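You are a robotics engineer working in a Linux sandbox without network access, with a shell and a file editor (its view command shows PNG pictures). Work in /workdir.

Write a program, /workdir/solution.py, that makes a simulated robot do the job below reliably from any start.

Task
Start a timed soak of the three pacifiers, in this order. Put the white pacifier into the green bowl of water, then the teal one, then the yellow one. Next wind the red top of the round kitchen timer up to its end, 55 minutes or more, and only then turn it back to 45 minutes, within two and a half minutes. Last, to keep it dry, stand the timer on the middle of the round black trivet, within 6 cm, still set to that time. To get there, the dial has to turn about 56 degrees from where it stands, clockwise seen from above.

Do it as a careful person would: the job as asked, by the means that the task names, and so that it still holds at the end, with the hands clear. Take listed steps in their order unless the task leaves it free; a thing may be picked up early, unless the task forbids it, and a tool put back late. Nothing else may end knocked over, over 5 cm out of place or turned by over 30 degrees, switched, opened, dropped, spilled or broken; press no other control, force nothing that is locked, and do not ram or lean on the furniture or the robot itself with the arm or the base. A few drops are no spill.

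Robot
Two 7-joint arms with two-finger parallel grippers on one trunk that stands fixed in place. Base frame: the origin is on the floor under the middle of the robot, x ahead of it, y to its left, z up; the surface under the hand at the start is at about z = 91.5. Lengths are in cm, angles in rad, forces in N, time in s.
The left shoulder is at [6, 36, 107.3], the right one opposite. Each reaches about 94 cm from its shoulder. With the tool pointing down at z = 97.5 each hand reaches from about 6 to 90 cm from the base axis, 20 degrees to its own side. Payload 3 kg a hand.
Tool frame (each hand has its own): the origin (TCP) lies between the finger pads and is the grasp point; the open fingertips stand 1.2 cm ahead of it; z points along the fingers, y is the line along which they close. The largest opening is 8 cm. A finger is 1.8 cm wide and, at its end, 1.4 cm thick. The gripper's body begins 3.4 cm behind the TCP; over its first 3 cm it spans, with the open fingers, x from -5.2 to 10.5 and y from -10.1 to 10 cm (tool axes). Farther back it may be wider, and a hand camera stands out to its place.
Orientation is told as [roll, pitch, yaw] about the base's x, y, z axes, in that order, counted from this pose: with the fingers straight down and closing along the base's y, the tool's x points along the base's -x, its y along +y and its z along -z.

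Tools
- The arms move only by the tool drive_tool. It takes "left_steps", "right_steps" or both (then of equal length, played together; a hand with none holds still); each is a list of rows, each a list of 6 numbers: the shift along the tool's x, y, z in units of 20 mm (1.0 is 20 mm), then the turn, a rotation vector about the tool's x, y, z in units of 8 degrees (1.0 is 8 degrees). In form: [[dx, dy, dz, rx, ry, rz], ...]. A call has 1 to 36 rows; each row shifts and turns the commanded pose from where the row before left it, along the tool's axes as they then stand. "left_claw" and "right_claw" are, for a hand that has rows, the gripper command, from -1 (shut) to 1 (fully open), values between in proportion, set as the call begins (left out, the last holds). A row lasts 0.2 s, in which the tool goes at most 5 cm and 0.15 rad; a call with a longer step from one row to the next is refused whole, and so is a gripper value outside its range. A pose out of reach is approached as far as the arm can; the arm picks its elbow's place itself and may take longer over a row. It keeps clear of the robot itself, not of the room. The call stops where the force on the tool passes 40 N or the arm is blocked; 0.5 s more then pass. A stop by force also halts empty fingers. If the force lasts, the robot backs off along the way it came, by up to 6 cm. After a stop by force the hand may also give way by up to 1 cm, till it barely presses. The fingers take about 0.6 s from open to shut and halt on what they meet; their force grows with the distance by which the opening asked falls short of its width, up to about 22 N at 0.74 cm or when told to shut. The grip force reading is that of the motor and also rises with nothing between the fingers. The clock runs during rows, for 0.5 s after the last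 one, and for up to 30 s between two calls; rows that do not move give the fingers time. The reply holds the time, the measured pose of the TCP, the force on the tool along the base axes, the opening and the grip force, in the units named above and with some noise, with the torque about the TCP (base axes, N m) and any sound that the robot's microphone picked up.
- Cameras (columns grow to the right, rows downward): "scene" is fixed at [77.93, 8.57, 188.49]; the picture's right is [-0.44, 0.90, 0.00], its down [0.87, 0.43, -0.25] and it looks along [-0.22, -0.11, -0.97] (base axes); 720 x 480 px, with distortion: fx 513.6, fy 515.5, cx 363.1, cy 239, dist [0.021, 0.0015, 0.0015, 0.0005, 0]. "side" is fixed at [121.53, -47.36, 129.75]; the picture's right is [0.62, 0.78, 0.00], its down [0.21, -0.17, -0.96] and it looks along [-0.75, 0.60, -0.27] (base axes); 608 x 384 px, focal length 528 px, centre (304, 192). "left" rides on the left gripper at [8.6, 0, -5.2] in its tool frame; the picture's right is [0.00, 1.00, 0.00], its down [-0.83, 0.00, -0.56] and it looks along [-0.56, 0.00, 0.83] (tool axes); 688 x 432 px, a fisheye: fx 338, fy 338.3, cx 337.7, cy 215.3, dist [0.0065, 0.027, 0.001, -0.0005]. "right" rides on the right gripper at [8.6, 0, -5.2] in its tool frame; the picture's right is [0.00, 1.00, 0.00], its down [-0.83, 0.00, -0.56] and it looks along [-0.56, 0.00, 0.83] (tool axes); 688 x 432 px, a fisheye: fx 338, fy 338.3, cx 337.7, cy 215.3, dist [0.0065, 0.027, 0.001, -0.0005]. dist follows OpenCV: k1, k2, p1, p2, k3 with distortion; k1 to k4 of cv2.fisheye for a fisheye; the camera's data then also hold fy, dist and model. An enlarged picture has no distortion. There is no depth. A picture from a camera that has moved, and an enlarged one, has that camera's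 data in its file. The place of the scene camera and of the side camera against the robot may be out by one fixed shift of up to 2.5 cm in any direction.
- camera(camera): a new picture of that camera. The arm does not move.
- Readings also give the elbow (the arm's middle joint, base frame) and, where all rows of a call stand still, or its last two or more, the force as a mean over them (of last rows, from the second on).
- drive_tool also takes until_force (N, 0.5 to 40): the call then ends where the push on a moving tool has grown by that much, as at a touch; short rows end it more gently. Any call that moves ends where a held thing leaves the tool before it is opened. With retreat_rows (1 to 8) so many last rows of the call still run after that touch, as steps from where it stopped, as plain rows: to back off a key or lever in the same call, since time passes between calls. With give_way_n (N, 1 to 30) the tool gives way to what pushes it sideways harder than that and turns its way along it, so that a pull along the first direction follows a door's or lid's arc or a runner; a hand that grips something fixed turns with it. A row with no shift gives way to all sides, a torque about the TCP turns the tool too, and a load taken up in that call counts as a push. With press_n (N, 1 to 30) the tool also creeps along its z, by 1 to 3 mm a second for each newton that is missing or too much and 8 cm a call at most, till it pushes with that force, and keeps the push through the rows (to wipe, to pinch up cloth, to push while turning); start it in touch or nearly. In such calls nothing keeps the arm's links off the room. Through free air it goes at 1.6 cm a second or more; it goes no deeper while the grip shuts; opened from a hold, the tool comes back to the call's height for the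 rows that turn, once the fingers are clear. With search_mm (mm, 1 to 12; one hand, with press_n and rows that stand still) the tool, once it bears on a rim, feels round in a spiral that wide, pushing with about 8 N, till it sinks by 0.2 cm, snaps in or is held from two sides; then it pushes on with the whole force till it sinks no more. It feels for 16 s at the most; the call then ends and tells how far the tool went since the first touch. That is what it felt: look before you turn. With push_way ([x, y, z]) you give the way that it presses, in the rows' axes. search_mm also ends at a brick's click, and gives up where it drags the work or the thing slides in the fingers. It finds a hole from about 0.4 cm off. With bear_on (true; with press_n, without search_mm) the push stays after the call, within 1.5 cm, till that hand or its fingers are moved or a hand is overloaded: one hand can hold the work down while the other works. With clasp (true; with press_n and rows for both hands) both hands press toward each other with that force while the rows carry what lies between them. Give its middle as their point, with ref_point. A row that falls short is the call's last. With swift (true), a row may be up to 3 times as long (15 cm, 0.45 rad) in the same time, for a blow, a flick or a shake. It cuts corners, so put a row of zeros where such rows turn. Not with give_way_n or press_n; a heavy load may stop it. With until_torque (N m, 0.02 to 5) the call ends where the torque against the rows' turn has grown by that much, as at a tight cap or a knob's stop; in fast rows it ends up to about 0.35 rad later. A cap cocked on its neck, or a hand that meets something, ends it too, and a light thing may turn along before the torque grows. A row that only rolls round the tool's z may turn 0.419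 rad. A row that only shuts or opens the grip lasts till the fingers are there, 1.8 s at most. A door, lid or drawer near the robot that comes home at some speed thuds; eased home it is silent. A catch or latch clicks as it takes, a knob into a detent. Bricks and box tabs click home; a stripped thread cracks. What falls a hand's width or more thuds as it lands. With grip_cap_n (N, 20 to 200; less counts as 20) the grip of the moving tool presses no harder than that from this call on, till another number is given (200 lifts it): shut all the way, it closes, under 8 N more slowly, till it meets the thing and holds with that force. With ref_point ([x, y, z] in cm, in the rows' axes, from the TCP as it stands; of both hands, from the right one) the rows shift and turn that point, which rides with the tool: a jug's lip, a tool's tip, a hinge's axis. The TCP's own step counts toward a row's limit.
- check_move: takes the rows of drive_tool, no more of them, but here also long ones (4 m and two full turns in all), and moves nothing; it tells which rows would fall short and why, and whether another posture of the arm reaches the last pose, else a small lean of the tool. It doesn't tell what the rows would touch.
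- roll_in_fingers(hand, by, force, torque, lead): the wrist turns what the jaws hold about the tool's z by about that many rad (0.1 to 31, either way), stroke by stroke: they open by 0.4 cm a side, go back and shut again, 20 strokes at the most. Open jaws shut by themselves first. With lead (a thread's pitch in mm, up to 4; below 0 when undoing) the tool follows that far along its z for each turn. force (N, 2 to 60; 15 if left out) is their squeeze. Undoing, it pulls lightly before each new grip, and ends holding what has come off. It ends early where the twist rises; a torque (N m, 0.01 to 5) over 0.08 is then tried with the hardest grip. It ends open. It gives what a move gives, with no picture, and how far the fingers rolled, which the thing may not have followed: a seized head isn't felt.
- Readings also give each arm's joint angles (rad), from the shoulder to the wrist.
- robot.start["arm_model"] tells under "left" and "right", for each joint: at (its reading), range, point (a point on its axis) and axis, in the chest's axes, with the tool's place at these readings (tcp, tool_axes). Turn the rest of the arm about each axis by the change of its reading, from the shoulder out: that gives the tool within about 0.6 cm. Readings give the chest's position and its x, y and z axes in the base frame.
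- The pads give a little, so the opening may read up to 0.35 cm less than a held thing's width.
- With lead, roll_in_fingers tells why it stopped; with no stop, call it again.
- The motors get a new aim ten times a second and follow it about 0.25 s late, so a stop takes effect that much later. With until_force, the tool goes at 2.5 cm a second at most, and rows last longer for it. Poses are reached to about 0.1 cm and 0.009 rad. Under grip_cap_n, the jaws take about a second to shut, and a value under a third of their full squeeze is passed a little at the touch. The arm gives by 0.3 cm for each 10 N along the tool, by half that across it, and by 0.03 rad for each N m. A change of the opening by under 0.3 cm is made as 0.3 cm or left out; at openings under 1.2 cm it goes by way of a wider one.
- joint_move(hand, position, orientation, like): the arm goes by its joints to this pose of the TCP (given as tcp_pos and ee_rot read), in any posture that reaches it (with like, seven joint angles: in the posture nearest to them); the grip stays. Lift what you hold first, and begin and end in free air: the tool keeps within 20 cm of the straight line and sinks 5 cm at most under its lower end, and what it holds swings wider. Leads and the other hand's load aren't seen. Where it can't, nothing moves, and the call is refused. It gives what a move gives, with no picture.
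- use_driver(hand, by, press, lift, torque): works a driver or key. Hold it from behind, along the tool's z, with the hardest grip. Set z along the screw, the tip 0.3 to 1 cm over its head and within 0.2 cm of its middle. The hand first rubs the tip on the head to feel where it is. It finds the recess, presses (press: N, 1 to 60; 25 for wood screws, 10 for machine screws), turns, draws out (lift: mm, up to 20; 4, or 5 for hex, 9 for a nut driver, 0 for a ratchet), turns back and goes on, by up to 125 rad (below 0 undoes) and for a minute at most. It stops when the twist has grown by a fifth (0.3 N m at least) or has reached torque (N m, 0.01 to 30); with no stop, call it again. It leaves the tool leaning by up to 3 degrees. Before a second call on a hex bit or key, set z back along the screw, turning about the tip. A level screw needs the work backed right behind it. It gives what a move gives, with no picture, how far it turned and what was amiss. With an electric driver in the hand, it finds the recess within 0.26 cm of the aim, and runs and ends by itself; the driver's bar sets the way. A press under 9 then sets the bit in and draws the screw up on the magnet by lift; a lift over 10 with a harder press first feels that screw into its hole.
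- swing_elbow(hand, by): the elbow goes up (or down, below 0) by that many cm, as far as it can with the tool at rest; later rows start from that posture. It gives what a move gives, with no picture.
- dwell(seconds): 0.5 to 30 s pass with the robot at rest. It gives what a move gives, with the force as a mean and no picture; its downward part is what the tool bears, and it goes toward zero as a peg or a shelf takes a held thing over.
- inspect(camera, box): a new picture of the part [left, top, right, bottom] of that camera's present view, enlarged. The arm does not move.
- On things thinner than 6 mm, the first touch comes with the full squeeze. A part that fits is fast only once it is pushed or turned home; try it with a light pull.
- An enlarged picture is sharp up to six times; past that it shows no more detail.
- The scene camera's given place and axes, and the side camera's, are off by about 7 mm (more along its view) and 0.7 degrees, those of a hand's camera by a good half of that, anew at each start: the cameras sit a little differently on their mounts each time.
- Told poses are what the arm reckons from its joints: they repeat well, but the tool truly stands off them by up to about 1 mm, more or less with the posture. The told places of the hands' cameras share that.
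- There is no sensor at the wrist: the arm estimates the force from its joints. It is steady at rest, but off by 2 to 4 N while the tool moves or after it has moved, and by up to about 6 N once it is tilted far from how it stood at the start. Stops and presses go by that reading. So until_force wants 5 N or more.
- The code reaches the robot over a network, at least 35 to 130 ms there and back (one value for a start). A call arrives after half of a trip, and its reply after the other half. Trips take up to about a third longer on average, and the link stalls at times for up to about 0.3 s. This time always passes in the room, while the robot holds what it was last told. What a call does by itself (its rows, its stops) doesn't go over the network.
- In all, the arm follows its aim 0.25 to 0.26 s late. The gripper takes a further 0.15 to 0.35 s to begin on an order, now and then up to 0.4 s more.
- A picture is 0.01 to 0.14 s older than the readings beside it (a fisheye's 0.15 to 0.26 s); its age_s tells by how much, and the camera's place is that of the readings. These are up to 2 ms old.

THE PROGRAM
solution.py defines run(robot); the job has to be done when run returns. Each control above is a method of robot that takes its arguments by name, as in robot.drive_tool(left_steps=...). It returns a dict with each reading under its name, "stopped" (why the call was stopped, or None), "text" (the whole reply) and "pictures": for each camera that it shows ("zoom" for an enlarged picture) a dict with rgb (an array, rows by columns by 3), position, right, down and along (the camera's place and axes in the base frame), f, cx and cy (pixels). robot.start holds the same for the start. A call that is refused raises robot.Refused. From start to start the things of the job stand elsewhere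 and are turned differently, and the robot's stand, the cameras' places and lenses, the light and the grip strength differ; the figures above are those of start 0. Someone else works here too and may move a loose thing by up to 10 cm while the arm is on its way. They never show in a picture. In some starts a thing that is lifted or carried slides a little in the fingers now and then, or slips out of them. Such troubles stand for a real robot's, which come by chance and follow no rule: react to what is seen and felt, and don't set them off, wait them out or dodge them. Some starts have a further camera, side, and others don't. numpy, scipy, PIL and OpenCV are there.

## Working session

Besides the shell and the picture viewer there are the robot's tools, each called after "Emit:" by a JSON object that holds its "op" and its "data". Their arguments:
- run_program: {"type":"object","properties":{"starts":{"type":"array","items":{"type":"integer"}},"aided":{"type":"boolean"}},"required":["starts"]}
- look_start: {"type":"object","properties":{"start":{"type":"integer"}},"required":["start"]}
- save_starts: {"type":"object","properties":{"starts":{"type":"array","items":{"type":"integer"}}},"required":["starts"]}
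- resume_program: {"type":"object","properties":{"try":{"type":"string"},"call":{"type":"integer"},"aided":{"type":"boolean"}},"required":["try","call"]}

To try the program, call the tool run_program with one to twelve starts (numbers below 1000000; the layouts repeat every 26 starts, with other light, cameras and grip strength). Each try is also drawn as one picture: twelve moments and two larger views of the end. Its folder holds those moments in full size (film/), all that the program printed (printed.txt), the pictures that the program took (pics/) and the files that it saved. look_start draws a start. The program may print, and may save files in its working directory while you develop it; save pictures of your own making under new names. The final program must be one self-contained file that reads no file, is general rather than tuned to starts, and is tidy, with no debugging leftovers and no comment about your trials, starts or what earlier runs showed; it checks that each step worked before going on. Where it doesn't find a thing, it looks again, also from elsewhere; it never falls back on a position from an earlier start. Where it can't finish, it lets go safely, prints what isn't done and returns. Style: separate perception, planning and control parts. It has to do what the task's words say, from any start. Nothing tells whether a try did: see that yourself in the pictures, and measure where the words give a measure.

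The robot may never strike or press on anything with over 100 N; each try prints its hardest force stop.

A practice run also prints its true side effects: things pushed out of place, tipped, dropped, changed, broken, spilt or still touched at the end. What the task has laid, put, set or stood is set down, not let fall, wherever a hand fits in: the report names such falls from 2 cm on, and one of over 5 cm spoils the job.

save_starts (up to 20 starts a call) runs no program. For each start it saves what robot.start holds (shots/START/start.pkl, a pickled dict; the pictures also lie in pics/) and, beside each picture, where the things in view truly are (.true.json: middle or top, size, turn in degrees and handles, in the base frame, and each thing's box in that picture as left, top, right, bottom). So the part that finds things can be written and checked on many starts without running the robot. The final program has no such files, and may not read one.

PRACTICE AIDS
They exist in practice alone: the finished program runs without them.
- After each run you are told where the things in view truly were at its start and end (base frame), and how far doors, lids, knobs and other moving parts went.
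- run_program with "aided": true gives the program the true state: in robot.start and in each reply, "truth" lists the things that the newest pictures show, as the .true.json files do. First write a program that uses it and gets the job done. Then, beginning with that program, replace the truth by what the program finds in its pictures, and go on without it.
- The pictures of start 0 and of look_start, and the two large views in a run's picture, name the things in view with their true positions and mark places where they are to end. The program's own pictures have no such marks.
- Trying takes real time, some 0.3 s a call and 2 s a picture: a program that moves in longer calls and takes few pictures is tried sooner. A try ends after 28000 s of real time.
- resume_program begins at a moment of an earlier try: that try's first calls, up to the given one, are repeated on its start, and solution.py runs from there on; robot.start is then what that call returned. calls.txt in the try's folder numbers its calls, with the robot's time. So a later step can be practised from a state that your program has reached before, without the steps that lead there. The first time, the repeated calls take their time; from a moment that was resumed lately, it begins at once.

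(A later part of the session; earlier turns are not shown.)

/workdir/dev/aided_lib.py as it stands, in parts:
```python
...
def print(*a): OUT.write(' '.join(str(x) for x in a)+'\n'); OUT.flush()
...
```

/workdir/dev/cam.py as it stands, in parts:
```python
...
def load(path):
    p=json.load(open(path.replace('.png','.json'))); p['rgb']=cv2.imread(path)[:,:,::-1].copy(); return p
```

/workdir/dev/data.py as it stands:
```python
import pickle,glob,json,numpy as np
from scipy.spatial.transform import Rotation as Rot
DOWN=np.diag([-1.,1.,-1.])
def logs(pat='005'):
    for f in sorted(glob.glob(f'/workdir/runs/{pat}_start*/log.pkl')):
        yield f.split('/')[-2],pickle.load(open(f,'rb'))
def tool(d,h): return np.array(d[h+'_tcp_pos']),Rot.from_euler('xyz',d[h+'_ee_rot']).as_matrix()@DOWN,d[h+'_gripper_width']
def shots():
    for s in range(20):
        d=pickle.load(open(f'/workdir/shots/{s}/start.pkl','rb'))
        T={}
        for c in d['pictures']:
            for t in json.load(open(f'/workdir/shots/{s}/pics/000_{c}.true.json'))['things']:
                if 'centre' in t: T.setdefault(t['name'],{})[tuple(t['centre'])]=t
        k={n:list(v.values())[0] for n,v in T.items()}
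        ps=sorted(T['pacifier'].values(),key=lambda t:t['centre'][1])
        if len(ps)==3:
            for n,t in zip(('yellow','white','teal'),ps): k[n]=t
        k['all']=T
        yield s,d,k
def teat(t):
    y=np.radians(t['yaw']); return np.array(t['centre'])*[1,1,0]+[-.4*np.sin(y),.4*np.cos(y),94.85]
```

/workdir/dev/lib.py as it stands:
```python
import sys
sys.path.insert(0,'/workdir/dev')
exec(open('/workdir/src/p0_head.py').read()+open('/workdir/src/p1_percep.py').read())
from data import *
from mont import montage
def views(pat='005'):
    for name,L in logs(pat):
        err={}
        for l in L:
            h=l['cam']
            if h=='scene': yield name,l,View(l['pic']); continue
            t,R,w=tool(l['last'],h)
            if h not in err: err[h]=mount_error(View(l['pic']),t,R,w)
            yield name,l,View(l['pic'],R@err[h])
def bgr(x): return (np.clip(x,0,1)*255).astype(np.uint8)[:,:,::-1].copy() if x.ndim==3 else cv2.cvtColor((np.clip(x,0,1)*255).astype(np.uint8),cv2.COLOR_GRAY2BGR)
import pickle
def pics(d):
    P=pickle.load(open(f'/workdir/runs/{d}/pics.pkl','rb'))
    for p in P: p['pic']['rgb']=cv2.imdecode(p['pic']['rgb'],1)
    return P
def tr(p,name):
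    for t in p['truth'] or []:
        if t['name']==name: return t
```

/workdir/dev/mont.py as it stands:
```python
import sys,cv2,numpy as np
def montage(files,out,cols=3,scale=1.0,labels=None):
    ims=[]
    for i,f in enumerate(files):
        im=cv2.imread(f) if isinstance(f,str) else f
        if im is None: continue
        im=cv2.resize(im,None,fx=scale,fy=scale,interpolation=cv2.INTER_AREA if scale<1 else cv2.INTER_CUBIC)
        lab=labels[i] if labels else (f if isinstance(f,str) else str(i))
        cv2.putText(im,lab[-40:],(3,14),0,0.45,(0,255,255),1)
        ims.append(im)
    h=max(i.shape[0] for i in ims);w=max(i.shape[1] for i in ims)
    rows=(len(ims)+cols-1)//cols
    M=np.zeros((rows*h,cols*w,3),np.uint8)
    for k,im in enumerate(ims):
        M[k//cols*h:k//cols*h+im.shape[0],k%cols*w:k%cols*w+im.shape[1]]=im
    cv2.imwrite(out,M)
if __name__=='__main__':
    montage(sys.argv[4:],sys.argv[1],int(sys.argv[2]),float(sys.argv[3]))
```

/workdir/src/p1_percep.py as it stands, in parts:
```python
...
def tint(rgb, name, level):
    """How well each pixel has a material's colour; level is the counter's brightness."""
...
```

View /workdir/dev/m1.png

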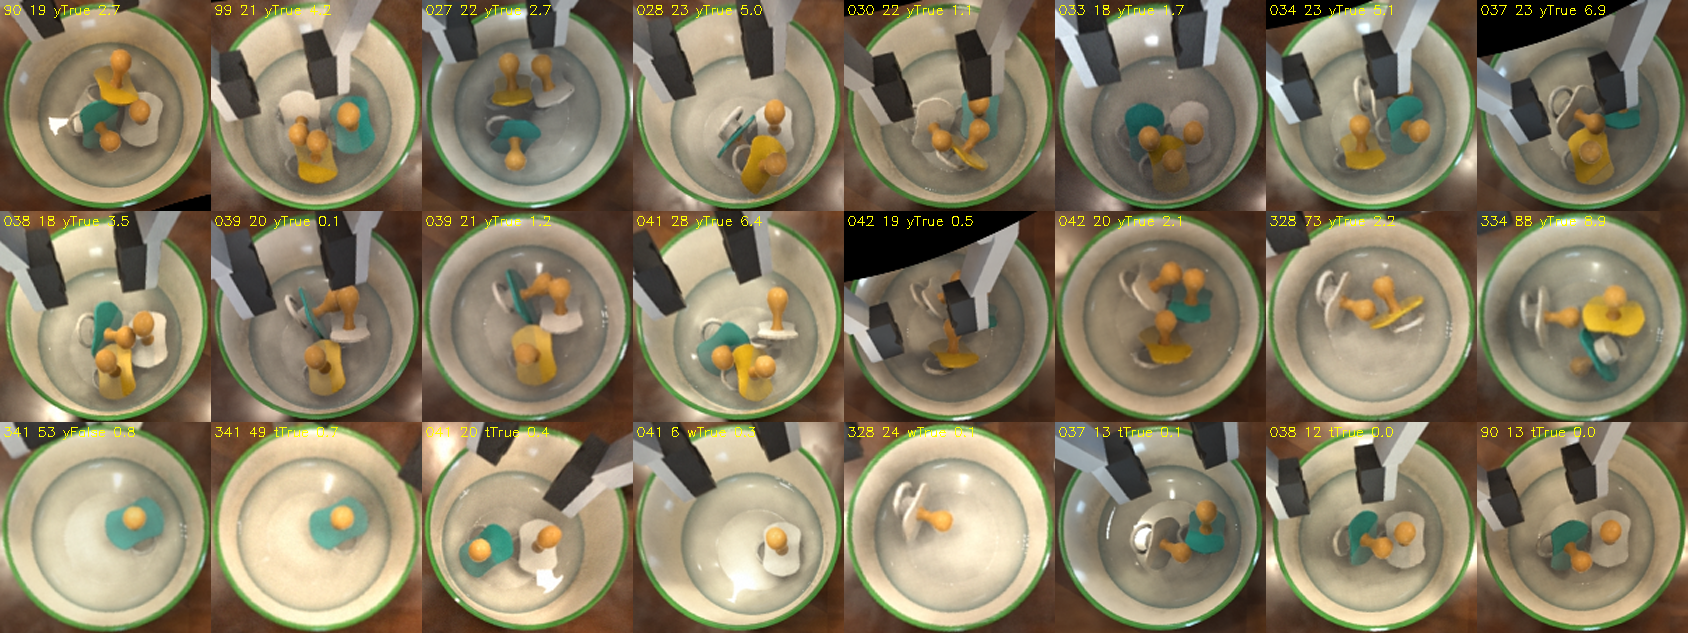

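```bash
cd /workdir/dev && cat > t26.py <<'E'
from lib import *
B=pickle.load(open('B.pkl','rb'))
pos=[b for b in B if b[2]=='yellow' and b[3]]; neg=[b for b in B if not(b[2]=='yellow' and b[3]) and b[4]>0]
for h0,s0,v1,op in ((38,.42,1.1,1),(38,.42,.9,1),(38,.5,.9,1),(37,.5,.9,1),(38,.5,.9,3),(37,.45,.9,3),(36,.45,.9,3),(38,.45,.93,3),(38,.55,1.1,3)):
    def area(b):
        hue,sat,val=cv2.split(cv2.cvtColor(b[5],cv2.COLOR_RGB2HSV)); m=((sat>s0)&(hue>h0)&(hue<65)&(val<v1)&b[7]).astype(np.uint8)
        return cv2.morphologyEx(m,cv2.MORPH_OPEN,np.ones((op,op))).sum()*.01
    print(h0,s0,v1,op,np.sort([area(b) for b in pos]).round(1),np.sort([area(b) for b in neg])[::-1][:6].round(1))
for col in ('white','teal'):
    def area(b):
        hue,sat,val=cv2.split(cv2.cvtColor(b[5],cv2.COLOR_RGB2HSV)); return (tint(b[5],'teat' if col=='white' else col,b[6])*(sat>.42 if col=='white' else 1))[b[7]].sum()*.01
    print(col,np.sort([area(b) for b in B if b[2]==col and b[3]]).round(1),np.sort([area(b) for b in B if (b[2]==col and not b[3]) or (col=='teal' and b[2]=='white')])[::-1][:6].round(1))
E
python3 t26.py
```

```text
38 0.42 1.1 1 [2.1 2.5 2.7 3.  3.2 3.4 3.8 4.  5.4 5.6 6.1 6.4 6.7 7.4 7.8 9.4] [1.2 1.1 0.7 0.6 0.4 0.3]
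38 0.42 0.9 1 [2.1 2.5 2.7 3.  3.1 3.4 3.8 4.  5.4 5.5 5.6 6.  6.1 6.7 7.8 7.9] [0.4 0.4 0.2 0.1 0.1 0.1]
38 0.5 0.9 1 [1.6 2.4 2.5 2.6 2.8 3.4 3.5 4.  4.6 4.9 5.  5.7 5.7 6.3 7.4 7.6] [0.3 0.1 0.1 0.1 0.  0. ]
37 0.5 0.9 1 [1.8 2.6 2.7 2.8 2.8 3.8 4.2 4.7 4.8 5.  5.3 5.8 6.5 7.3 7.6 8. ] [0.6 0.4 0.2 0.2 0.1 0.1]
38 0.5 0.9 3 [1.6 2.  2.4 2.4 2.7 3.3 3.3 3.8 4.4 4.4 4.8 4.9 5.4 6.2 6.7 7.4] [0.2 0.  0.  0.  0.  0. ]
37 0.45 0.9 3 [2.  2.4 2.6 2.7 2.9 3.8 4.4 4.6 5.  5.1 5.3 5.7 6.6 7.4 7.4 7.7] [0.3 0.2 0.  0.  0.  0. ]
36 0.45 0.9 3 [2.1 2.5 2.7 3.  3.5 4.5 5.1 5.2 5.3 5.5 5.7 5.9 6.7 7.9 8.  8.6] [1.7 1.6 0.8 0.7 0.5 0.4]
38 0.45 0.93 3 [1.8 2.4 2.4 2.8 3.  3.3 3.4 3.8 4.8 4.9 5.1 5.2 6.4 6.5 7.6 8.4] [0.2 0.2 0.  0.  0.  0. ]
38 0.55 1.1 3 [1.4 2.3 2.4 2.4 2.6 3.2 3.3 3.5 3.7 4.2 4.3 4.5 5.5 6.2 6.2 8.6] [0.2 0.1 0.1 0.  0.  0. ]
white [1.9 1.9 2.  2.1 2.2 2.2 2.2 2.3 2.3 2.4 2.5 2.6 2.7 2.7 2.7 2.8 2.9] [0. 0. 0. 0. 0. 0.]
teal [2.7 3.1 3.2 3.4 3.5 3.5 3.9 4.7 4.9 4.9 4.9 4.9 5.3 5.7] [0. 0. 0. 0. 0. 0.]
```

```bash
cd /workdir/dev && python3 - <<'E'
import pickle
for d in ('013_start34','013_start3'):
    P=pickle.load(open(f'/workdir/runs/{d}/pics.pkl','rb')); last=None
    for i,p in enumerate(P):
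        t=[q['centre'] for q in p['truth'] if q['name']=='kitchen timer']
        if t and (last is None or abs(t[0][0]-last[0])+abs(t[0][1]-last[1])>0.25): print(d,i,t,p['last']['time'],p['last']['right_tcp_pos'],p['last']['right_gripper_width']); last=t[0]
E
sed -n '/^118.0 >> _pick/,/^ *pic31/p' ../runs/013_start34/log.txt | grep -v "find bowl\|mount" | cut -c1-170 | head -60
```

```text
013_start34 0 [[68.0, 2.0, 93.2]] 5.0 [40.9, -38.22, 124.26] 7.99
013_start34 11 [[73.1, 5.7, 93.2]] 68.0 [69.4, -5.44, 99.37] 7.99
013_start34 12 [[74.2, 6.5, 93.2]] 77.1 [69.58, -4.94, 102.52] 3.62
013_start34 31 [[72.9, 6.8, 93.2]] 214.9 [84.81, -13.02, 102.43] 2.02
013_start3 0 [[68.0, 7.0, 93.2]] 5.0 [40.92, -38.18, 124.35] 7.99
013_start3 12 [[67.8, 7.5, 93.2]] 94.9 [66.75, 2.74, 113.5] 7.99
118.0 >> _pick r white
118.0 plan_grasp right [75.31 1.72 94.80] (4.00, 2.10) () -> <r [75.20 1.69 95.34] y3.38 l0.20>
   pic19 call83 right  pac[74.2, 1.4, 93.2]t110
121.6 find timer [68.01 1.83 91.50] 12 -> (([74.25 6.46 91.50], 1.00))
121.6 sight_pacifier white [75.31 1.72 94.80] 5.00 -> S([75.06 2.55 94.80] m[73.41 1.44 93.20] 0.87 0.88)
121.6 plan_grasp right [73.41 1.44 93.20] (8.00, 5.40) () -> <r [73.41 1.44 93.20] y3.91 l0.25>
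   pic20 call86 right  pac[74.2, 1.4, 93.2]t110
124.8 sight_pacifier white [73.41 1.44 93.20] 5.00 -> S([74.92 2.79 94.80] m[74.80 0.30 93.20] 0.71 0.72)
124.8 plan_grasp right [74.80 0.30 93.20] (8.00, 5.40) () -> <r [74.80 0.30 93.05] y2.32 l0.00>
   pic21 call90 right  pac[74.2, 1.4, 93.2]t110
130.4 sight_pacifier white [74.80 0.30 93.20] 5.00 -> None
130.4 _pick r white -> False
130.4 >> search white r
   pic22 call93 right  pac[74.2, 1.4, 93.2]t110
135.3 find white [74.80 0.30 93.20] 20 -> (([74.48 2.42 94.80], 0.90), ([51.53 5.82 94.80], 0.69))
135.3 >> _pick r white
135.3 plan_grasp right [74.48 2.42 94.80] (4.00, 2.10) (2.32) -> <r [74.52 2.29 95.33] y-1.32 l0.25>
   pic23 call97 right  pac[74.2, 1.4, 93.2]t110
146.2 find timer [74.25 6.46 91.50] 12 -> (([74.10 6.63 91.50], 1.00))
146.2 sight_pacifier white [74.48 2.42 94.80] 5.00 -> S([73.98 2.02 94.80] m[72.60 0.47 93.20] 0.49 0.50)
146.2 plan_grasp right [72.60 0.47 93.20] (8.00, 5.40) (2.32) -> <r [72.60 0.47 93.17] y3.90 l0.20>
   pic24 call102 right  pac[74.2, 1.4, 93.2]t110
158.0 sight_pacifier white [72.60 0.47 93.20] 5.00 -> S([74.83 2.76 94.80] m[74.52 0.36 93.20] 0.79 0.80)
158.0 plan_grasp right [74.52 0.36 93.20] (8.00, 5.40) (2.32) -> <r [74.52 0.36 93.17] y3.89 l0.20>
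   pic25 call106 right  pac[74.2, 1.4, 93.2]t110
161.2 sight_pacifier white [74.52 0.36 93.20] 5.00 -> S([75.14 2.84 94.80] m[74.49 1.06 93.20] 0.84 0.85)
   STOP call 108 stopped in row 2 (right hand): the force on the tool changed by as muc [-0.1, 0.2, -0.5] [0.5, -0.9, 2.3]
163.7 move r <r [74.49 1.06 93.17] y3.89 l0.20> 1.00 touch=8 -> False at <r [74.47 1.04 98.51] y3.89 l0.20> w7.99
163.7 _pick r white -> False
163.7 >> search white r
   pic26 call110 right  pac[74.2, 1.4, 93.2]t110
165.5 find white [74.52 0.36 93.20] 20 -> (([74.43 2.47 94.80], 0.90), ([51.25 5.97 94.80], 0.64))
165.5 >> _pick r white
165.5 plan_grasp right [74.43 2.47 94.80] (4.00, 2.10) (2.32, 3.89) -> <r [74.47 2.34 95.33] y-1.32 l0.25>
   pic27 call114 right  pac[74.2, 1.4, 93.2]t110
176.3 find timer [74.10 6.63 91.50] 12 -> (([74.08 6.61 91.50], 1.00))
176.3 sight_pacifier white [74.43 2.47 94.80] 5.00 -> S([73.98 2.04 94.80] m[72.61 0.49 93.20] 0.54 0.55)
176.3 plan_grasp right [72.61 0.49 93.20] (8.00, 5.40) (2.32, 3.89) -> <r [72.61 0.49 93.17] y3.90 l0.20>
   pic28 call119 right  pac[74.2, 1.4, 93.2]t110
188.1 sight_pacifier white [72.61 0.49 93.20] 5.00 -> S([74.78 2.76 94.80] m[74.48 0.32 93.20] 0.77 0.77)
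188.1 plan_grasp right [74.48 0.32 93.20] (8.00, 5.40) (2.32, 3.89) -> <r [74.48 0.32 93.60] y1.01 l0.00>
   pic29 call124 right  pac[74.2, 1.4, 93.2]t110
196.4 sight_pacifier white [74.48 0.32 93.20] 5.00 -> S([73.11 1.68 94.80] m[74.25 2.36 93.20] 0.36 0.36)
196.4 plan_grasp right [74.25 2.36 93.20] (8.00, 5.40) (2.32, 3.89) -> <r [74.25 2.36 94.22] y2.34 l0.20>
   pic30 call128 right  pac[74.2, 1.4, 93.2]t110
201.6 sight_pacifier white [74.25 2.36 93.20] 5.00 -> S([75.01 1.72 94.80] m[74.10 1.68 93.20] 0.65 0.65)
206.5 move r <r [74.10 1.68 94.22] y2.34 l0.20> 1.00 touch=8 -> True at <r [74.14 1.72 94.59] y2.34 l0.20> w7.99
207.7 grip r 5.40 -> 5.40
209.5 grip r 0 -> 2.19
212.3 _pick r white -> True
212.3 >> _release_in_bowl r
   pic31 call137 right  pac[84.9, -12.8, 101.1]t112
```

```bash
cd /workdir && wc -l src/*.py && cat build.sh && cat src/p0_head.py src/p1_percep.py
```

```text
   28 src/dev_drop.py
   12 src/dev_hand.py
   50 src/dev_tail.py
   41 src/p0_head.py
  363 src/p1_percep.py
  227 src/p2_plan.py
  548 src/p3_ctrl.py
 1269 total
#!/bin/sh
cd /workdir/src; cat p0_head.py p1_percep.py p2_plan.py p3_ctrl.py "$@" > ../solution.py; cd ..; python3 -m py_compile solution.py; rm -rf __pycache__; wc -l solution.py
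"""Soak three pacifiers in the bowl, set the kitchen timer and stand it on the trivet.

Lengths are in cm, angles in rad unless named otherwise, places in the robot's base frame.
"""
from collections import namedtuple

import cv2
import numpy as np
from scipy.ndimage import map_coordinates
from scipy.spatial.transform import Rotation

# Shapes of the things; heights count from what they stand on.
COUNTER = 91.5
BULB_RADIUS, BULB_HEIGHT, MIDDLE_HEIGHT = 0.8, 3.3, 1.7  # of a pacifier
BOWL_RADIUS, BOWL_HEIGHT = 7.5, 5.6
TRIVET_RADIUS, TRIVET_HEIGHT = 9.0, 1.8
TIMER_RADIUS, TIMER_HEIGHT = 3.1, 6.2
CAP_PROFILE = ((3.1, 5.0), (3.1, 5.3), (2.6, 5.95), (1.9, 6.2))  # (radius, height) of the red top
COLOURS = ("white", "teal", "yellow")

UP = np.array([0.0, 0.0, 1.0])


def at_height(place, z):
    return np.array([place[0], place[1], z], float)


def apart(a, b):
    """Distance between two places, seen from above."""
    return float(np.hypot(a[0] - b[0], a[1] - b[1]))


def heading(angle):
    """Level unit vectors for one or more angles about z."""
    return np.stack([np.cos(angle), np.sin(angle), np.zeros_like(angle)], -1)


def wrap(angle):
    return (angle + np.pi) % (2 * np.pi) - np.pi


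# ---------------------------------------------------------------------------
# Perception
# ---------------------------------------------------------------------------

class View:
    """A picture with the model of the camera that took it."""

    def __init__(self, picture, shift=0.0):
        self.rgb = np.asarray(picture["rgb"], np.float32) / 255
        self.origin = np.array(picture["position"], float) + shift
        self.axes = np.array([picture["right"], picture["down"], picture["along"]], float)
        self.focal = np.array([picture["f"], picture.get("fy", picture["f"])], float)
        self.centre = np.array([picture["cx"], picture["cy"]], float)
        self.fisheye = picture.get("model") == "fisheye"
        self.dist = np.append(picture.get("dist", ()), np.zeros(5))[:5]
        self.level = 1.2 * float(np.percentile(self.rgb.max(2), 25))

    def project(self, points):
        """Pixels (column, row) of points in the base frame."""
        x, y, z = np.moveaxis((points - self.origin) @ self.axes.T, -1, 0)
        if self.fisheye:
            off = np.hypot(x, y) + 1e-9
            angle = np.arctan2(off, z)
            gain = angle * np.polyval(np.append(self.dist[3::-1], 1), angle ** 2) / off
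            x, y = x * gain, y * gain
        else:
            k1, k2, p1, p2, k3 = self.dist
            x, y = x / np.maximum(z, 1e-3), y / np.maximum(z, 1e-3)
            r2 = np.minimum(x * x + y * y, 2.0)
            gain = 1 + r2 * (k1 + r2 * (k2 + r2 * k3))
            x, y = (x * gain + 2 * p1 * x * y + p2 * (r2 + 2 * x * x),
                    y * gain + 2 * p2 * x * y + p1 * (r2 + 2 * y * y))
        return np.stack([x, y], -1) * self.focal + self.centre

    def sample(self, points):
        """The picture's colours at a grid of points; black outside the picture."""
        return cv2.remap(self.rgb, self.project(points).astype(np.float32), None, cv2.INTER_LINEAR)

    def through(self, point, z):
        """Where the line of sight through a point meets the height z."""
        ray = point - self.origin
        return self.origin + ray * (z - self.origin[2]) / ray[2]


def grid(centre, half, step, normal=UP):
    """A square of points round a centre, in the plane across the normal."""
    first = np.cross([0.0, 1.0, 0.0], normal)
    first /= np.linalg.norm(first)
    second = np.cross(normal, first) / np.linalg.norm(normal)
    ticks = np.arange(-round(half / step), round(half / step) + 1) * step
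    return centre + ticks[:, None, None] * first + ticks[None, :, None] * second


def above(value, limit, softness):
    """A soft comparison, from 0 (well under the limit) to 1 (well over it)."""
    return np.clip((value - limit) / softness + 0.5, 0, 1)


def tint(rgb, name, level):
    """How well each pixel has a material's colour; level is the counter's brightness."""
    hue, sat, val = cv2.split(cv2.cvtColor(rgb, cv2.COLOR_RGB2HSV))

    def hues(middle, half, softness):
        return above(half, np.abs((hue - middle + 180) % 360 - 180), softness)

    rules = {
        "teat": lambda: (hues(40, 12, 4) * above(sat, 0.38, 0.12) * above(val, level, 0.12)
                         * (1 - above(hue, 40, 3) * above(sat, 0.72, 0.08))),
        "yellow": lambda: hues(52, 13, 4) * above(sat, 0.33, 0.1) * above(val, level, 0.12),
        "teal": lambda: hues(172, 26, 8) * above(sat, 0.25, 0.1) * above(val, 0.15, 0.1),
        "white": lambda: above(0.3, sat, 0.1) * above(val, 1.1 * level, 0.12),
        "green": lambda: hues(110, 42, 12) * above(sat, 0.22, 0.12) * above(val, 0.12, 0.1),
        "cream": lambda: above(0.38, sat, 0.1) * above(val, level, 0.12) * hues(40, 45, 20).clip(sat < 0.15),
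        "red": lambda: hues(0, 12, 4) * above(sat, 0.35, 0.15) * above(val, 0.2, 0.1),
        "iron": lambda: above(0.27, sat, 0.12) * above(0.55, val, 0.2) * above(val, 0.03, 0.03),
    }
    return rules[name]().astype(np.float32)


def ring_mean(layer, inner, outer, step):
    """Mean of a layer over a ring (or disc) round each of its cells."""
    ticks = np.arange(-np.ceil(outer / step), np.ceil(outer / step) + 1) * step
    radius = np.hypot(*np.meshgrid(ticks, ticks))
    kernel = above(outer, radius, step) * (above(radius, inner, step) if inner else 1)
    return cv2.filter2D(layer, -1, (kernel / kernel.sum()).astype(np.float32), borderType=cv2.BORDER_CONSTANT)


def ring_votes(step, *rings):
    """Round each cell, the share of directions in which every (layer, radius) holds."""
    rows, cols = rings[0][0].shape
    pad = int(max(radius for _, radius in rings) / step) + 2
    padded = [(np.pad(layer, pad), radius) for layer, radius in rings]
    ways = heading(np.linspace(0, 2 * np.pi, 60, endpoint=False))[:, :2]
    votes = np.zeros((rows, cols), np.float32)
    for way in ways:
        vote = 1
        for layer, radius in padded:
            i, j = pad + np.round(way * radius / step).astype(int)
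            vote = vote * layer[i:i + rows, j:j + cols]
        votes += vote
    return votes / len(ways)


def peaks(score, points, least, spacing, most=6):
    """The best separate places of a score map, as (point, score), best first."""
    score, found = score.copy(), []
    while len(found) < most and score.max() >= least:
        top = np.unravel_index(score.argmax(), score.shape)
        near = np.linalg.norm(points - points[top], axis=-1) < spacing
        weight = np.maximum(score[near] - 0.85 * score[top], 0)
        found.append((weight @ points[near] / weight.sum(), float(score[top])))
        score[near] = 0
    return found


def best_shift(rate, stages, weights):
    """Coarse-to-fine search for the shift that is rated best; stages are (span, count, edge width)."""
    best = np.zeros(3)
    for span, count, width in stages:
        ticks = [np.linspace(-span, span, count) * w if w else [0.0] for w in weights]
        shifts = best + np.stack(np.meshgrid(*ticks), -1).reshape(-1, 3)
        rates = rate(shifts, width)
        best = shifts[rates.argmax()]
    return best, float(rates.max())


def read_at(layer, pixels):
    return map_coordinates(layer, [pixels[..., 1], pixels[..., 0]], order=1, mode="nearest")


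# Edges on a finger's camera side as (outward from the pad, along the tool): ends, normal,
# and whether the normal is known to point from the dark pad to the light finger.
FINGER_EDGES = (((0.85, 0.85), (0.85, -0.45), (1, 0), True),
                ((0.70, -0.68), (0.05, -1.24), (0.65, -0.76), True),
                ((0.95, 1.1), (1.25, 1.1), (0, 1), False),
                ((0.1, 1.1), (0.7, 1.1), (0, 1), False),
                ((1.36, 0.85), (1.36, -0.4), (1, 0), False))


def mount_error(view, tcp, tool, opening):
    """How far a hand camera sits from its told place (tool axes), from where it sees the fingers."""
    points, normals, signed = [], [], []
    for first, last, normal, known in FINGER_EDGES:
        for out, along in np.linspace(first, last, int(apart(first, last) / 0.15)):
            for side in (-1, 1):
                points.append(tcp + tool @ [0.9, side * (opening / 2 + out), along])
                normals.append(tool @ [0, side * normal[0], normal[1]])
                signed.append(known)
    points, normals = np.array(points), np.array(normals)
    light = np.log(cv2.GaussianBlur(view.rgb.mean(2), (0, 0), 0.8) + 0.05)

    def rate(shifts, width):
        moved = points - (shifts @ view.axes)[:, None]
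        step = (read_at(light, view.project(moved + width * normals))
                - read_at(light, view.project(moved - width * normals)))
        return np.where(signed, step, 0.5 * np.abs(step)).mean(1)

    shift, contrast = best_shift(rate, ((1.0, 21, 0.12), (0.15, 9, 0.07), (0.04, 7, 0.06)), (1, 1, 1.6))
    return tool.T @ (shift @ view.axes) if contrast > 0.25 else None


def find_bowl(view, near, half):
    """The middle of the bowl's rim: a green ring with the cream wall inside it."""
    step = 0.15
    points = grid(at_height(near, COUNTER + BOWL_HEIGHT), half + BOWL_RADIUS, step)
    rgb = view.sample(points)
    votes = ring_votes(step, (tint(rgb, "green", view.level), BOWL_RADIUS - 0.25),
                       (tint(rgb, "cream", view.level), BOWL_RADIUS - 0.9))
    return peaks(votes, points, 0.2, 3.0, 1)


def slatted(view, centre):
    """How strongly the disc round a centre is striped like the trivet's grate."""
    step = 0.2
    points = grid(centre, 12.8, step)
    rgb = view.sample(points)
    inside = (np.linalg.norm(points - centre, axis=-1) < 7.5) & (rgb.max(2) > 0)
    frequency = np.hypot(*np.meshgrid(*[np.fft.fftfreq(len(points), step)] * 2))
    best = 0.0
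    for layer in (np.log(rgb.mean(2) + 0.05), tint(rgb, "iron", view.level)):
        detail = (layer - cv2.GaussianBlur(layer, (0, 0), 1.0 / step)) * inside
        spectrum = np.abs(np.fft.fft2(detail))[(frequency > 1 / 2.6) & (frequency < 1 / 1.6)]
        best = max(best, spectrum.max() / np.sqrt((detail ** 2).sum() * inside.sum() + 1e-9))
    return best


def find_trivet(view, near, half):
    """The middle of the trivet's top: a dark grey ring with slats across it."""
    step = 0.2
    points = grid(at_height(near, COUNTER + TRIVET_HEIGHT), half + TRIVET_RADIUS + 2, step)
    iron = tint(view.sample(points), "iron", view.level)
    votes = ring_votes(step, (iron, TRIVET_RADIUS - 0.45), (1 - 0.7 * iron, TRIVET_RADIUS + 0.7))
    return [(point, score) for point, score in peaks(votes, points, 0.25, 9.0) if slatted(view, point) > 0.33]


def find_cap(view, near, half, floor=COUNTER):
    """Likely places of the timer's foot: a red disc of its size with no red round it."""
    step = 0.2
    points = grid(at_height(near, floor + TIMER_HEIGHT - 0.6), half + 5, step)
    red = tint(view.sample(points), "red", view.level)
    score = ring_mean(red, 0, 2.8, step) - 1.5 * ring_mean(red, 4.0, 5.0, step)
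    return [(at_height(p, floor), s) for p, s in peaks(score, points, 0.45, 4.0)]


def fit_cap(view, foot):
    """The timer's foot, refined on the outline of its red top, and the outline's share that fits."""
    ways = heading(np.linspace(0, 2 * np.pi, 90, endpoint=False))
    body = np.concatenate([foot + radius * ways + height * UP for radius, height in CAP_PROFILE])
    hull = cv2.convexHull(view.project(body).astype(np.float32), returnPoints=False)[:, 0]
    outline, middle = body[hull], foot + 5.5 * UP
    sight = (middle - view.origin) / np.linalg.norm(middle - view.origin)
    normals = outline - middle
    normals -= np.outer(normals @ sight, sight)
    normals /= np.linalg.norm(normals, axis=1, keepdims=True)
    red = cv2.GaussianBlur(tint(view.rgb, "red", view.level), (0, 0), 1.5)

    def rate(shifts, width):
        moved = outline + shifts[:, None]
        return (read_at(red, view.project(moved - width * normals))
                - read_at(red, view.project(moved + width * normals))).mean(1)

    shift, _ = best_shift(rate, ((1.2, 17, 0.3), (0.2, 11, 0.12), (0.04, 5, 0.1)), (1, 1, 0))
    return foot + shift, float(rate(shift[None], 0.25)[0])


Sighting = namedtuple("Sighting", "bulb middle score sharpness")


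def find_pacifiers(view, colour, points, step):
    """Pacifiers of one colour on a grid of points, best first: a round orange bulb with its shield by it."""
    rgb = view.sample(points)
    shields = {name: tint(rgb, name, view.level) for name in COLOURS}
    teat = tint(rgb, "teat", view.level)
    if colour == "yellow":
        # Glare and tinted light shift both hues, but the teat stays redder than its shield.
        hue = cv2.cvtColor(rgb, cv2.COLOR_RGB2HSV)[..., 0]
        warm = np.maximum(teat, shields["yellow"])
        usual = ring_mean(hue * warm, 0, 3.0, step) / (ring_mean(warm, 0, 3.0, step) + 1e-3)
        teat = warm * above(np.maximum(usual - 2.5, 37), hue, 3)
    bulb = (ring_mean(teat, 0, 0.9 * BULB_RADIUS, step)
            - ring_mean(teat, 1.15 * BULB_RADIUS, 1.7 * BULB_RADIUS, step))
    area = {name: ring_mean(layer, 1.0, 3.2, step) * np.pi * (3.2 ** 2 - 1) for name, layer in shields.items()}
    body = np.maximum(teat, shields[colour])
    if colour == "white":
        score = ((bulb - ring_mean(teat, 2.4, 3.4, step)) * above(area["white"], 1.5, 2.0)
                 * above(1.5, area["teal"], 1.0) * above(2.5, area["yellow"], 1.5))
    else:
        alone = ring_mean(body, 0, 2.0, step) - 2 * ring_mean(body, 3.8, 4.8, step)
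        score = (0.6 * bulb + 0.4 * alone) * above(area[colour], 1.2, 1.6)
    found = []
    for point, value in peaks(score, points, 0.3, 3.0, 3):
        distance = np.linalg.norm(points - point, axis=-1)
        centre, sharpness = (peaks(bulb * (distance < 1.5), points, 0.05, 1.0, 1) or [(point, 0.0)])[0]
        weight = (body - 0.7 * teat + 1e-9) * (np.linalg.norm(points - centre, axis=-1) < 3.4)
        middle = np.tensordot(weight, points, 2) / weight.sum()
        found.append(Sighting(view.through(centre, COUNTER + BULB_HEIGHT),
                              view.through(middle, COUNTER + MIDDLE_HEIGHT), value, sharpness))
    return found


def sight_pacifier(view, colour, near, within):
    """A close look for the pacifier whose bulb is expected near a place."""
    step = 0.07
    points = grid(near, within + 4, step, view.origin - near)
    for seen in find_pacifiers(view, colour, points, step):
        if np.linalg.norm(seen.bulb - near) < within and seen.sharpness > 0.35:
            return seen
    return None


def bowl_holds(view, bowl, colour):
    """Whether a pacifier of that colour shows in the bowl; the white one is told by its teat."""
    step = 0.1
    points = grid(bowl, BOWL_RADIUS, step)
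    rgb = view.sample(points)
    layer = tint(rgb, "teat" if colour == "white" else colour, view.level)
    if colour != "teal":
        hue, sat, _ = cv2.split(cv2.cvtColor(rgb, cv2.COLOR_RGB2HSV))
        layer *= (sat > 0.42) & ((hue > 40) | (colour == "white"))
    return layer[np.linalg.norm(points - bowl, axis=-1) < BOWL_RADIUS - 0.9].sum() * step ** 2 > 0.5


def find(view, name, near, half):
    """Likely places of a thing within half of a place, as (place, score), best first."""
    if name in COLOURS:
        step = 0.15
        points = grid(at_height(near, COUNTER + BULB_HEIGHT), half + 4, step)
        return [(seen.bulb, seen.score) for seen in find_pacifiers(view, name, points, step)]
    return {"bowl": find_bowl, "timer": find_cap, "trivet": find_trivet}[name](view, near, half)


SCALE_STEP, SCALE_RISE, SCALE_TOP = 0.5, 0.025, 5.0  # degrees a column, cm a row, the band's upper edge


def scale_pattern():
    """The ink on the dial's band, unrolled counter-clockwise from zero, from its upper edge down."""
    fine = 4
    sheet = np.zeros((round(1.5 / SCALE_RISE) * fine, round(360 / SCALE_STEP) * fine), np.float32)
    degree, cm = fine / SCALE_STEP, fine / SCALE_RISE
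    for minute in range(60):
        length, half = (0.66, 1.0) if minute % 5 == 0 else (0.5, 0.5)
        columns = np.arange(round((6 * minute - half) * degree), round((6 * minute + half) * degree))
        sheet[round((1.38 - length) * cm):round(1.38 * cm), columns] = 0.7
        if minute % 10 == 0:
            text = str(minute)
            for index, digit in enumerate(text):
                glyph = cv2.putText(np.zeros((120, 100), np.uint8), digit, (5, 105), cv2.FONT_HERSHEY_SIMPLEX, 4, 255, 15)
                x, y, w, h = cv2.boundingRect(glyph)
                size = (round(7.0 * degree * w / 70), round(0.54 * cm))
                left = round((6 * minute + 7.4 * (index + 0.5 - len(text) / 2)) * degree - size[0] / 2)
                top = round(0.08 * cm)
                sheet[top:top + size[1], np.arange(left, left + size[0])] = cv2.resize(glyph[y:y + h, x:x + w], size) / 255
    sheet = cv2.resize(sheet, None, fx=1 / fine, fy=1 / fine, interpolation=cv2.INTER_AREA)
    return cv2.GaussianBlur(sheet, (0, 0), 0.9)


Dial = namedtuple("Dial", "minutes mark")


def read_dial(view, foot, expected):
    """The minutes at the base's red mark and the way the mark faces; either is None where it isn't seen.

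    The ticks give the angle and the numbers the tens; the expected range only decides a close call.
    """
    facing = np.arctan2(*(view.origin - foot)[1::-1])
    angles = facing + np.radians(np.arange(-50, 50, SCALE_STEP))

    def unroll(heights):
        return view.sample(foot + TIMER_RADIUS * heading(angles) + heights[..., None] * UP)

    heights = SCALE_TOP + np.arange(0.6, -0.6, -SCALE_RISE)
    green = cv2.GaussianBlur(np.log(unroll(heights[:, None])[..., 1] + 0.05), (0, 0), 2)
    edge = heights[np.gradient(green, axis=0).argmax(0)]
    middle = np.abs(angles - facing) < np.radians(42)
    top = np.polyval(np.polyfit(angles[middle] - facing, edge[middle], 2), angles - facing)

    red, green = unroll(top - np.arange(1.8, 2.5, SCALE_RISE)[:, None]).mean(0).T[:2]
    redness = np.convolve((red - green) / (red + green + 0.03), np.ones(5) / 5, "same")
    peak = redness.argmax()
    flanks = redness[np.clip([peak - 12, peak + 12], 0, len(angles) - 1)]
    if redness[peak] - flanks.max() < 0.15:
        return Dial(None, None)
    weight = np.maximum(redness - (redness[peak] + flanks.max()) / 2, 0) * (np.abs(np.arange(len(angles)) - peak) < 8)
    mark = float(weight @ angles / weight.sum())

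    grey = unroll(top - np.arange(0.08, 1.3, SCALE_RISE)[:, None]).mean(2)[:, middle]
    paper = cv2.GaussianBlur(cv2.dilate(grey, np.ones((15, 21))), (0, 0), 5)
    ink = np.clip(1 - grey / (paper + 1e-3), 0, 0.7)
    pattern = scale_pattern()
    pattern = np.hstack([pattern, pattern])
    whole = cv2.matchTemplate(pattern, ink, cv2.TM_CCOEFF_NORMED).max(0)
    digits = cv2.matchTemplate(pattern[:31], ink[:24], cv2.TM_CCOEFF_NORMED).max(0)
    ten = round(60 / SCALE_STEP)
    starts = whole.argmax() % ten + ten * np.arange(6)
    minutes = (starts * SCALE_STEP + np.degrees(mark - angles[middle][0])) % 360 / 6
    likeness = np.array([digits[max(start - 2, 0):start + 3].max() for start in starts])
    likeness += 0.05 * ((minutes >= expected[0]) & (minutes <= expected[1]))
    second, best = np.argsort(likeness)[-2:]
    if whole.max() < 0.5 or likeness[best] - likeness[second] < 0.02:
        return Dial(None, mark)
    return Dial(float(minutes[best]), mark)
```

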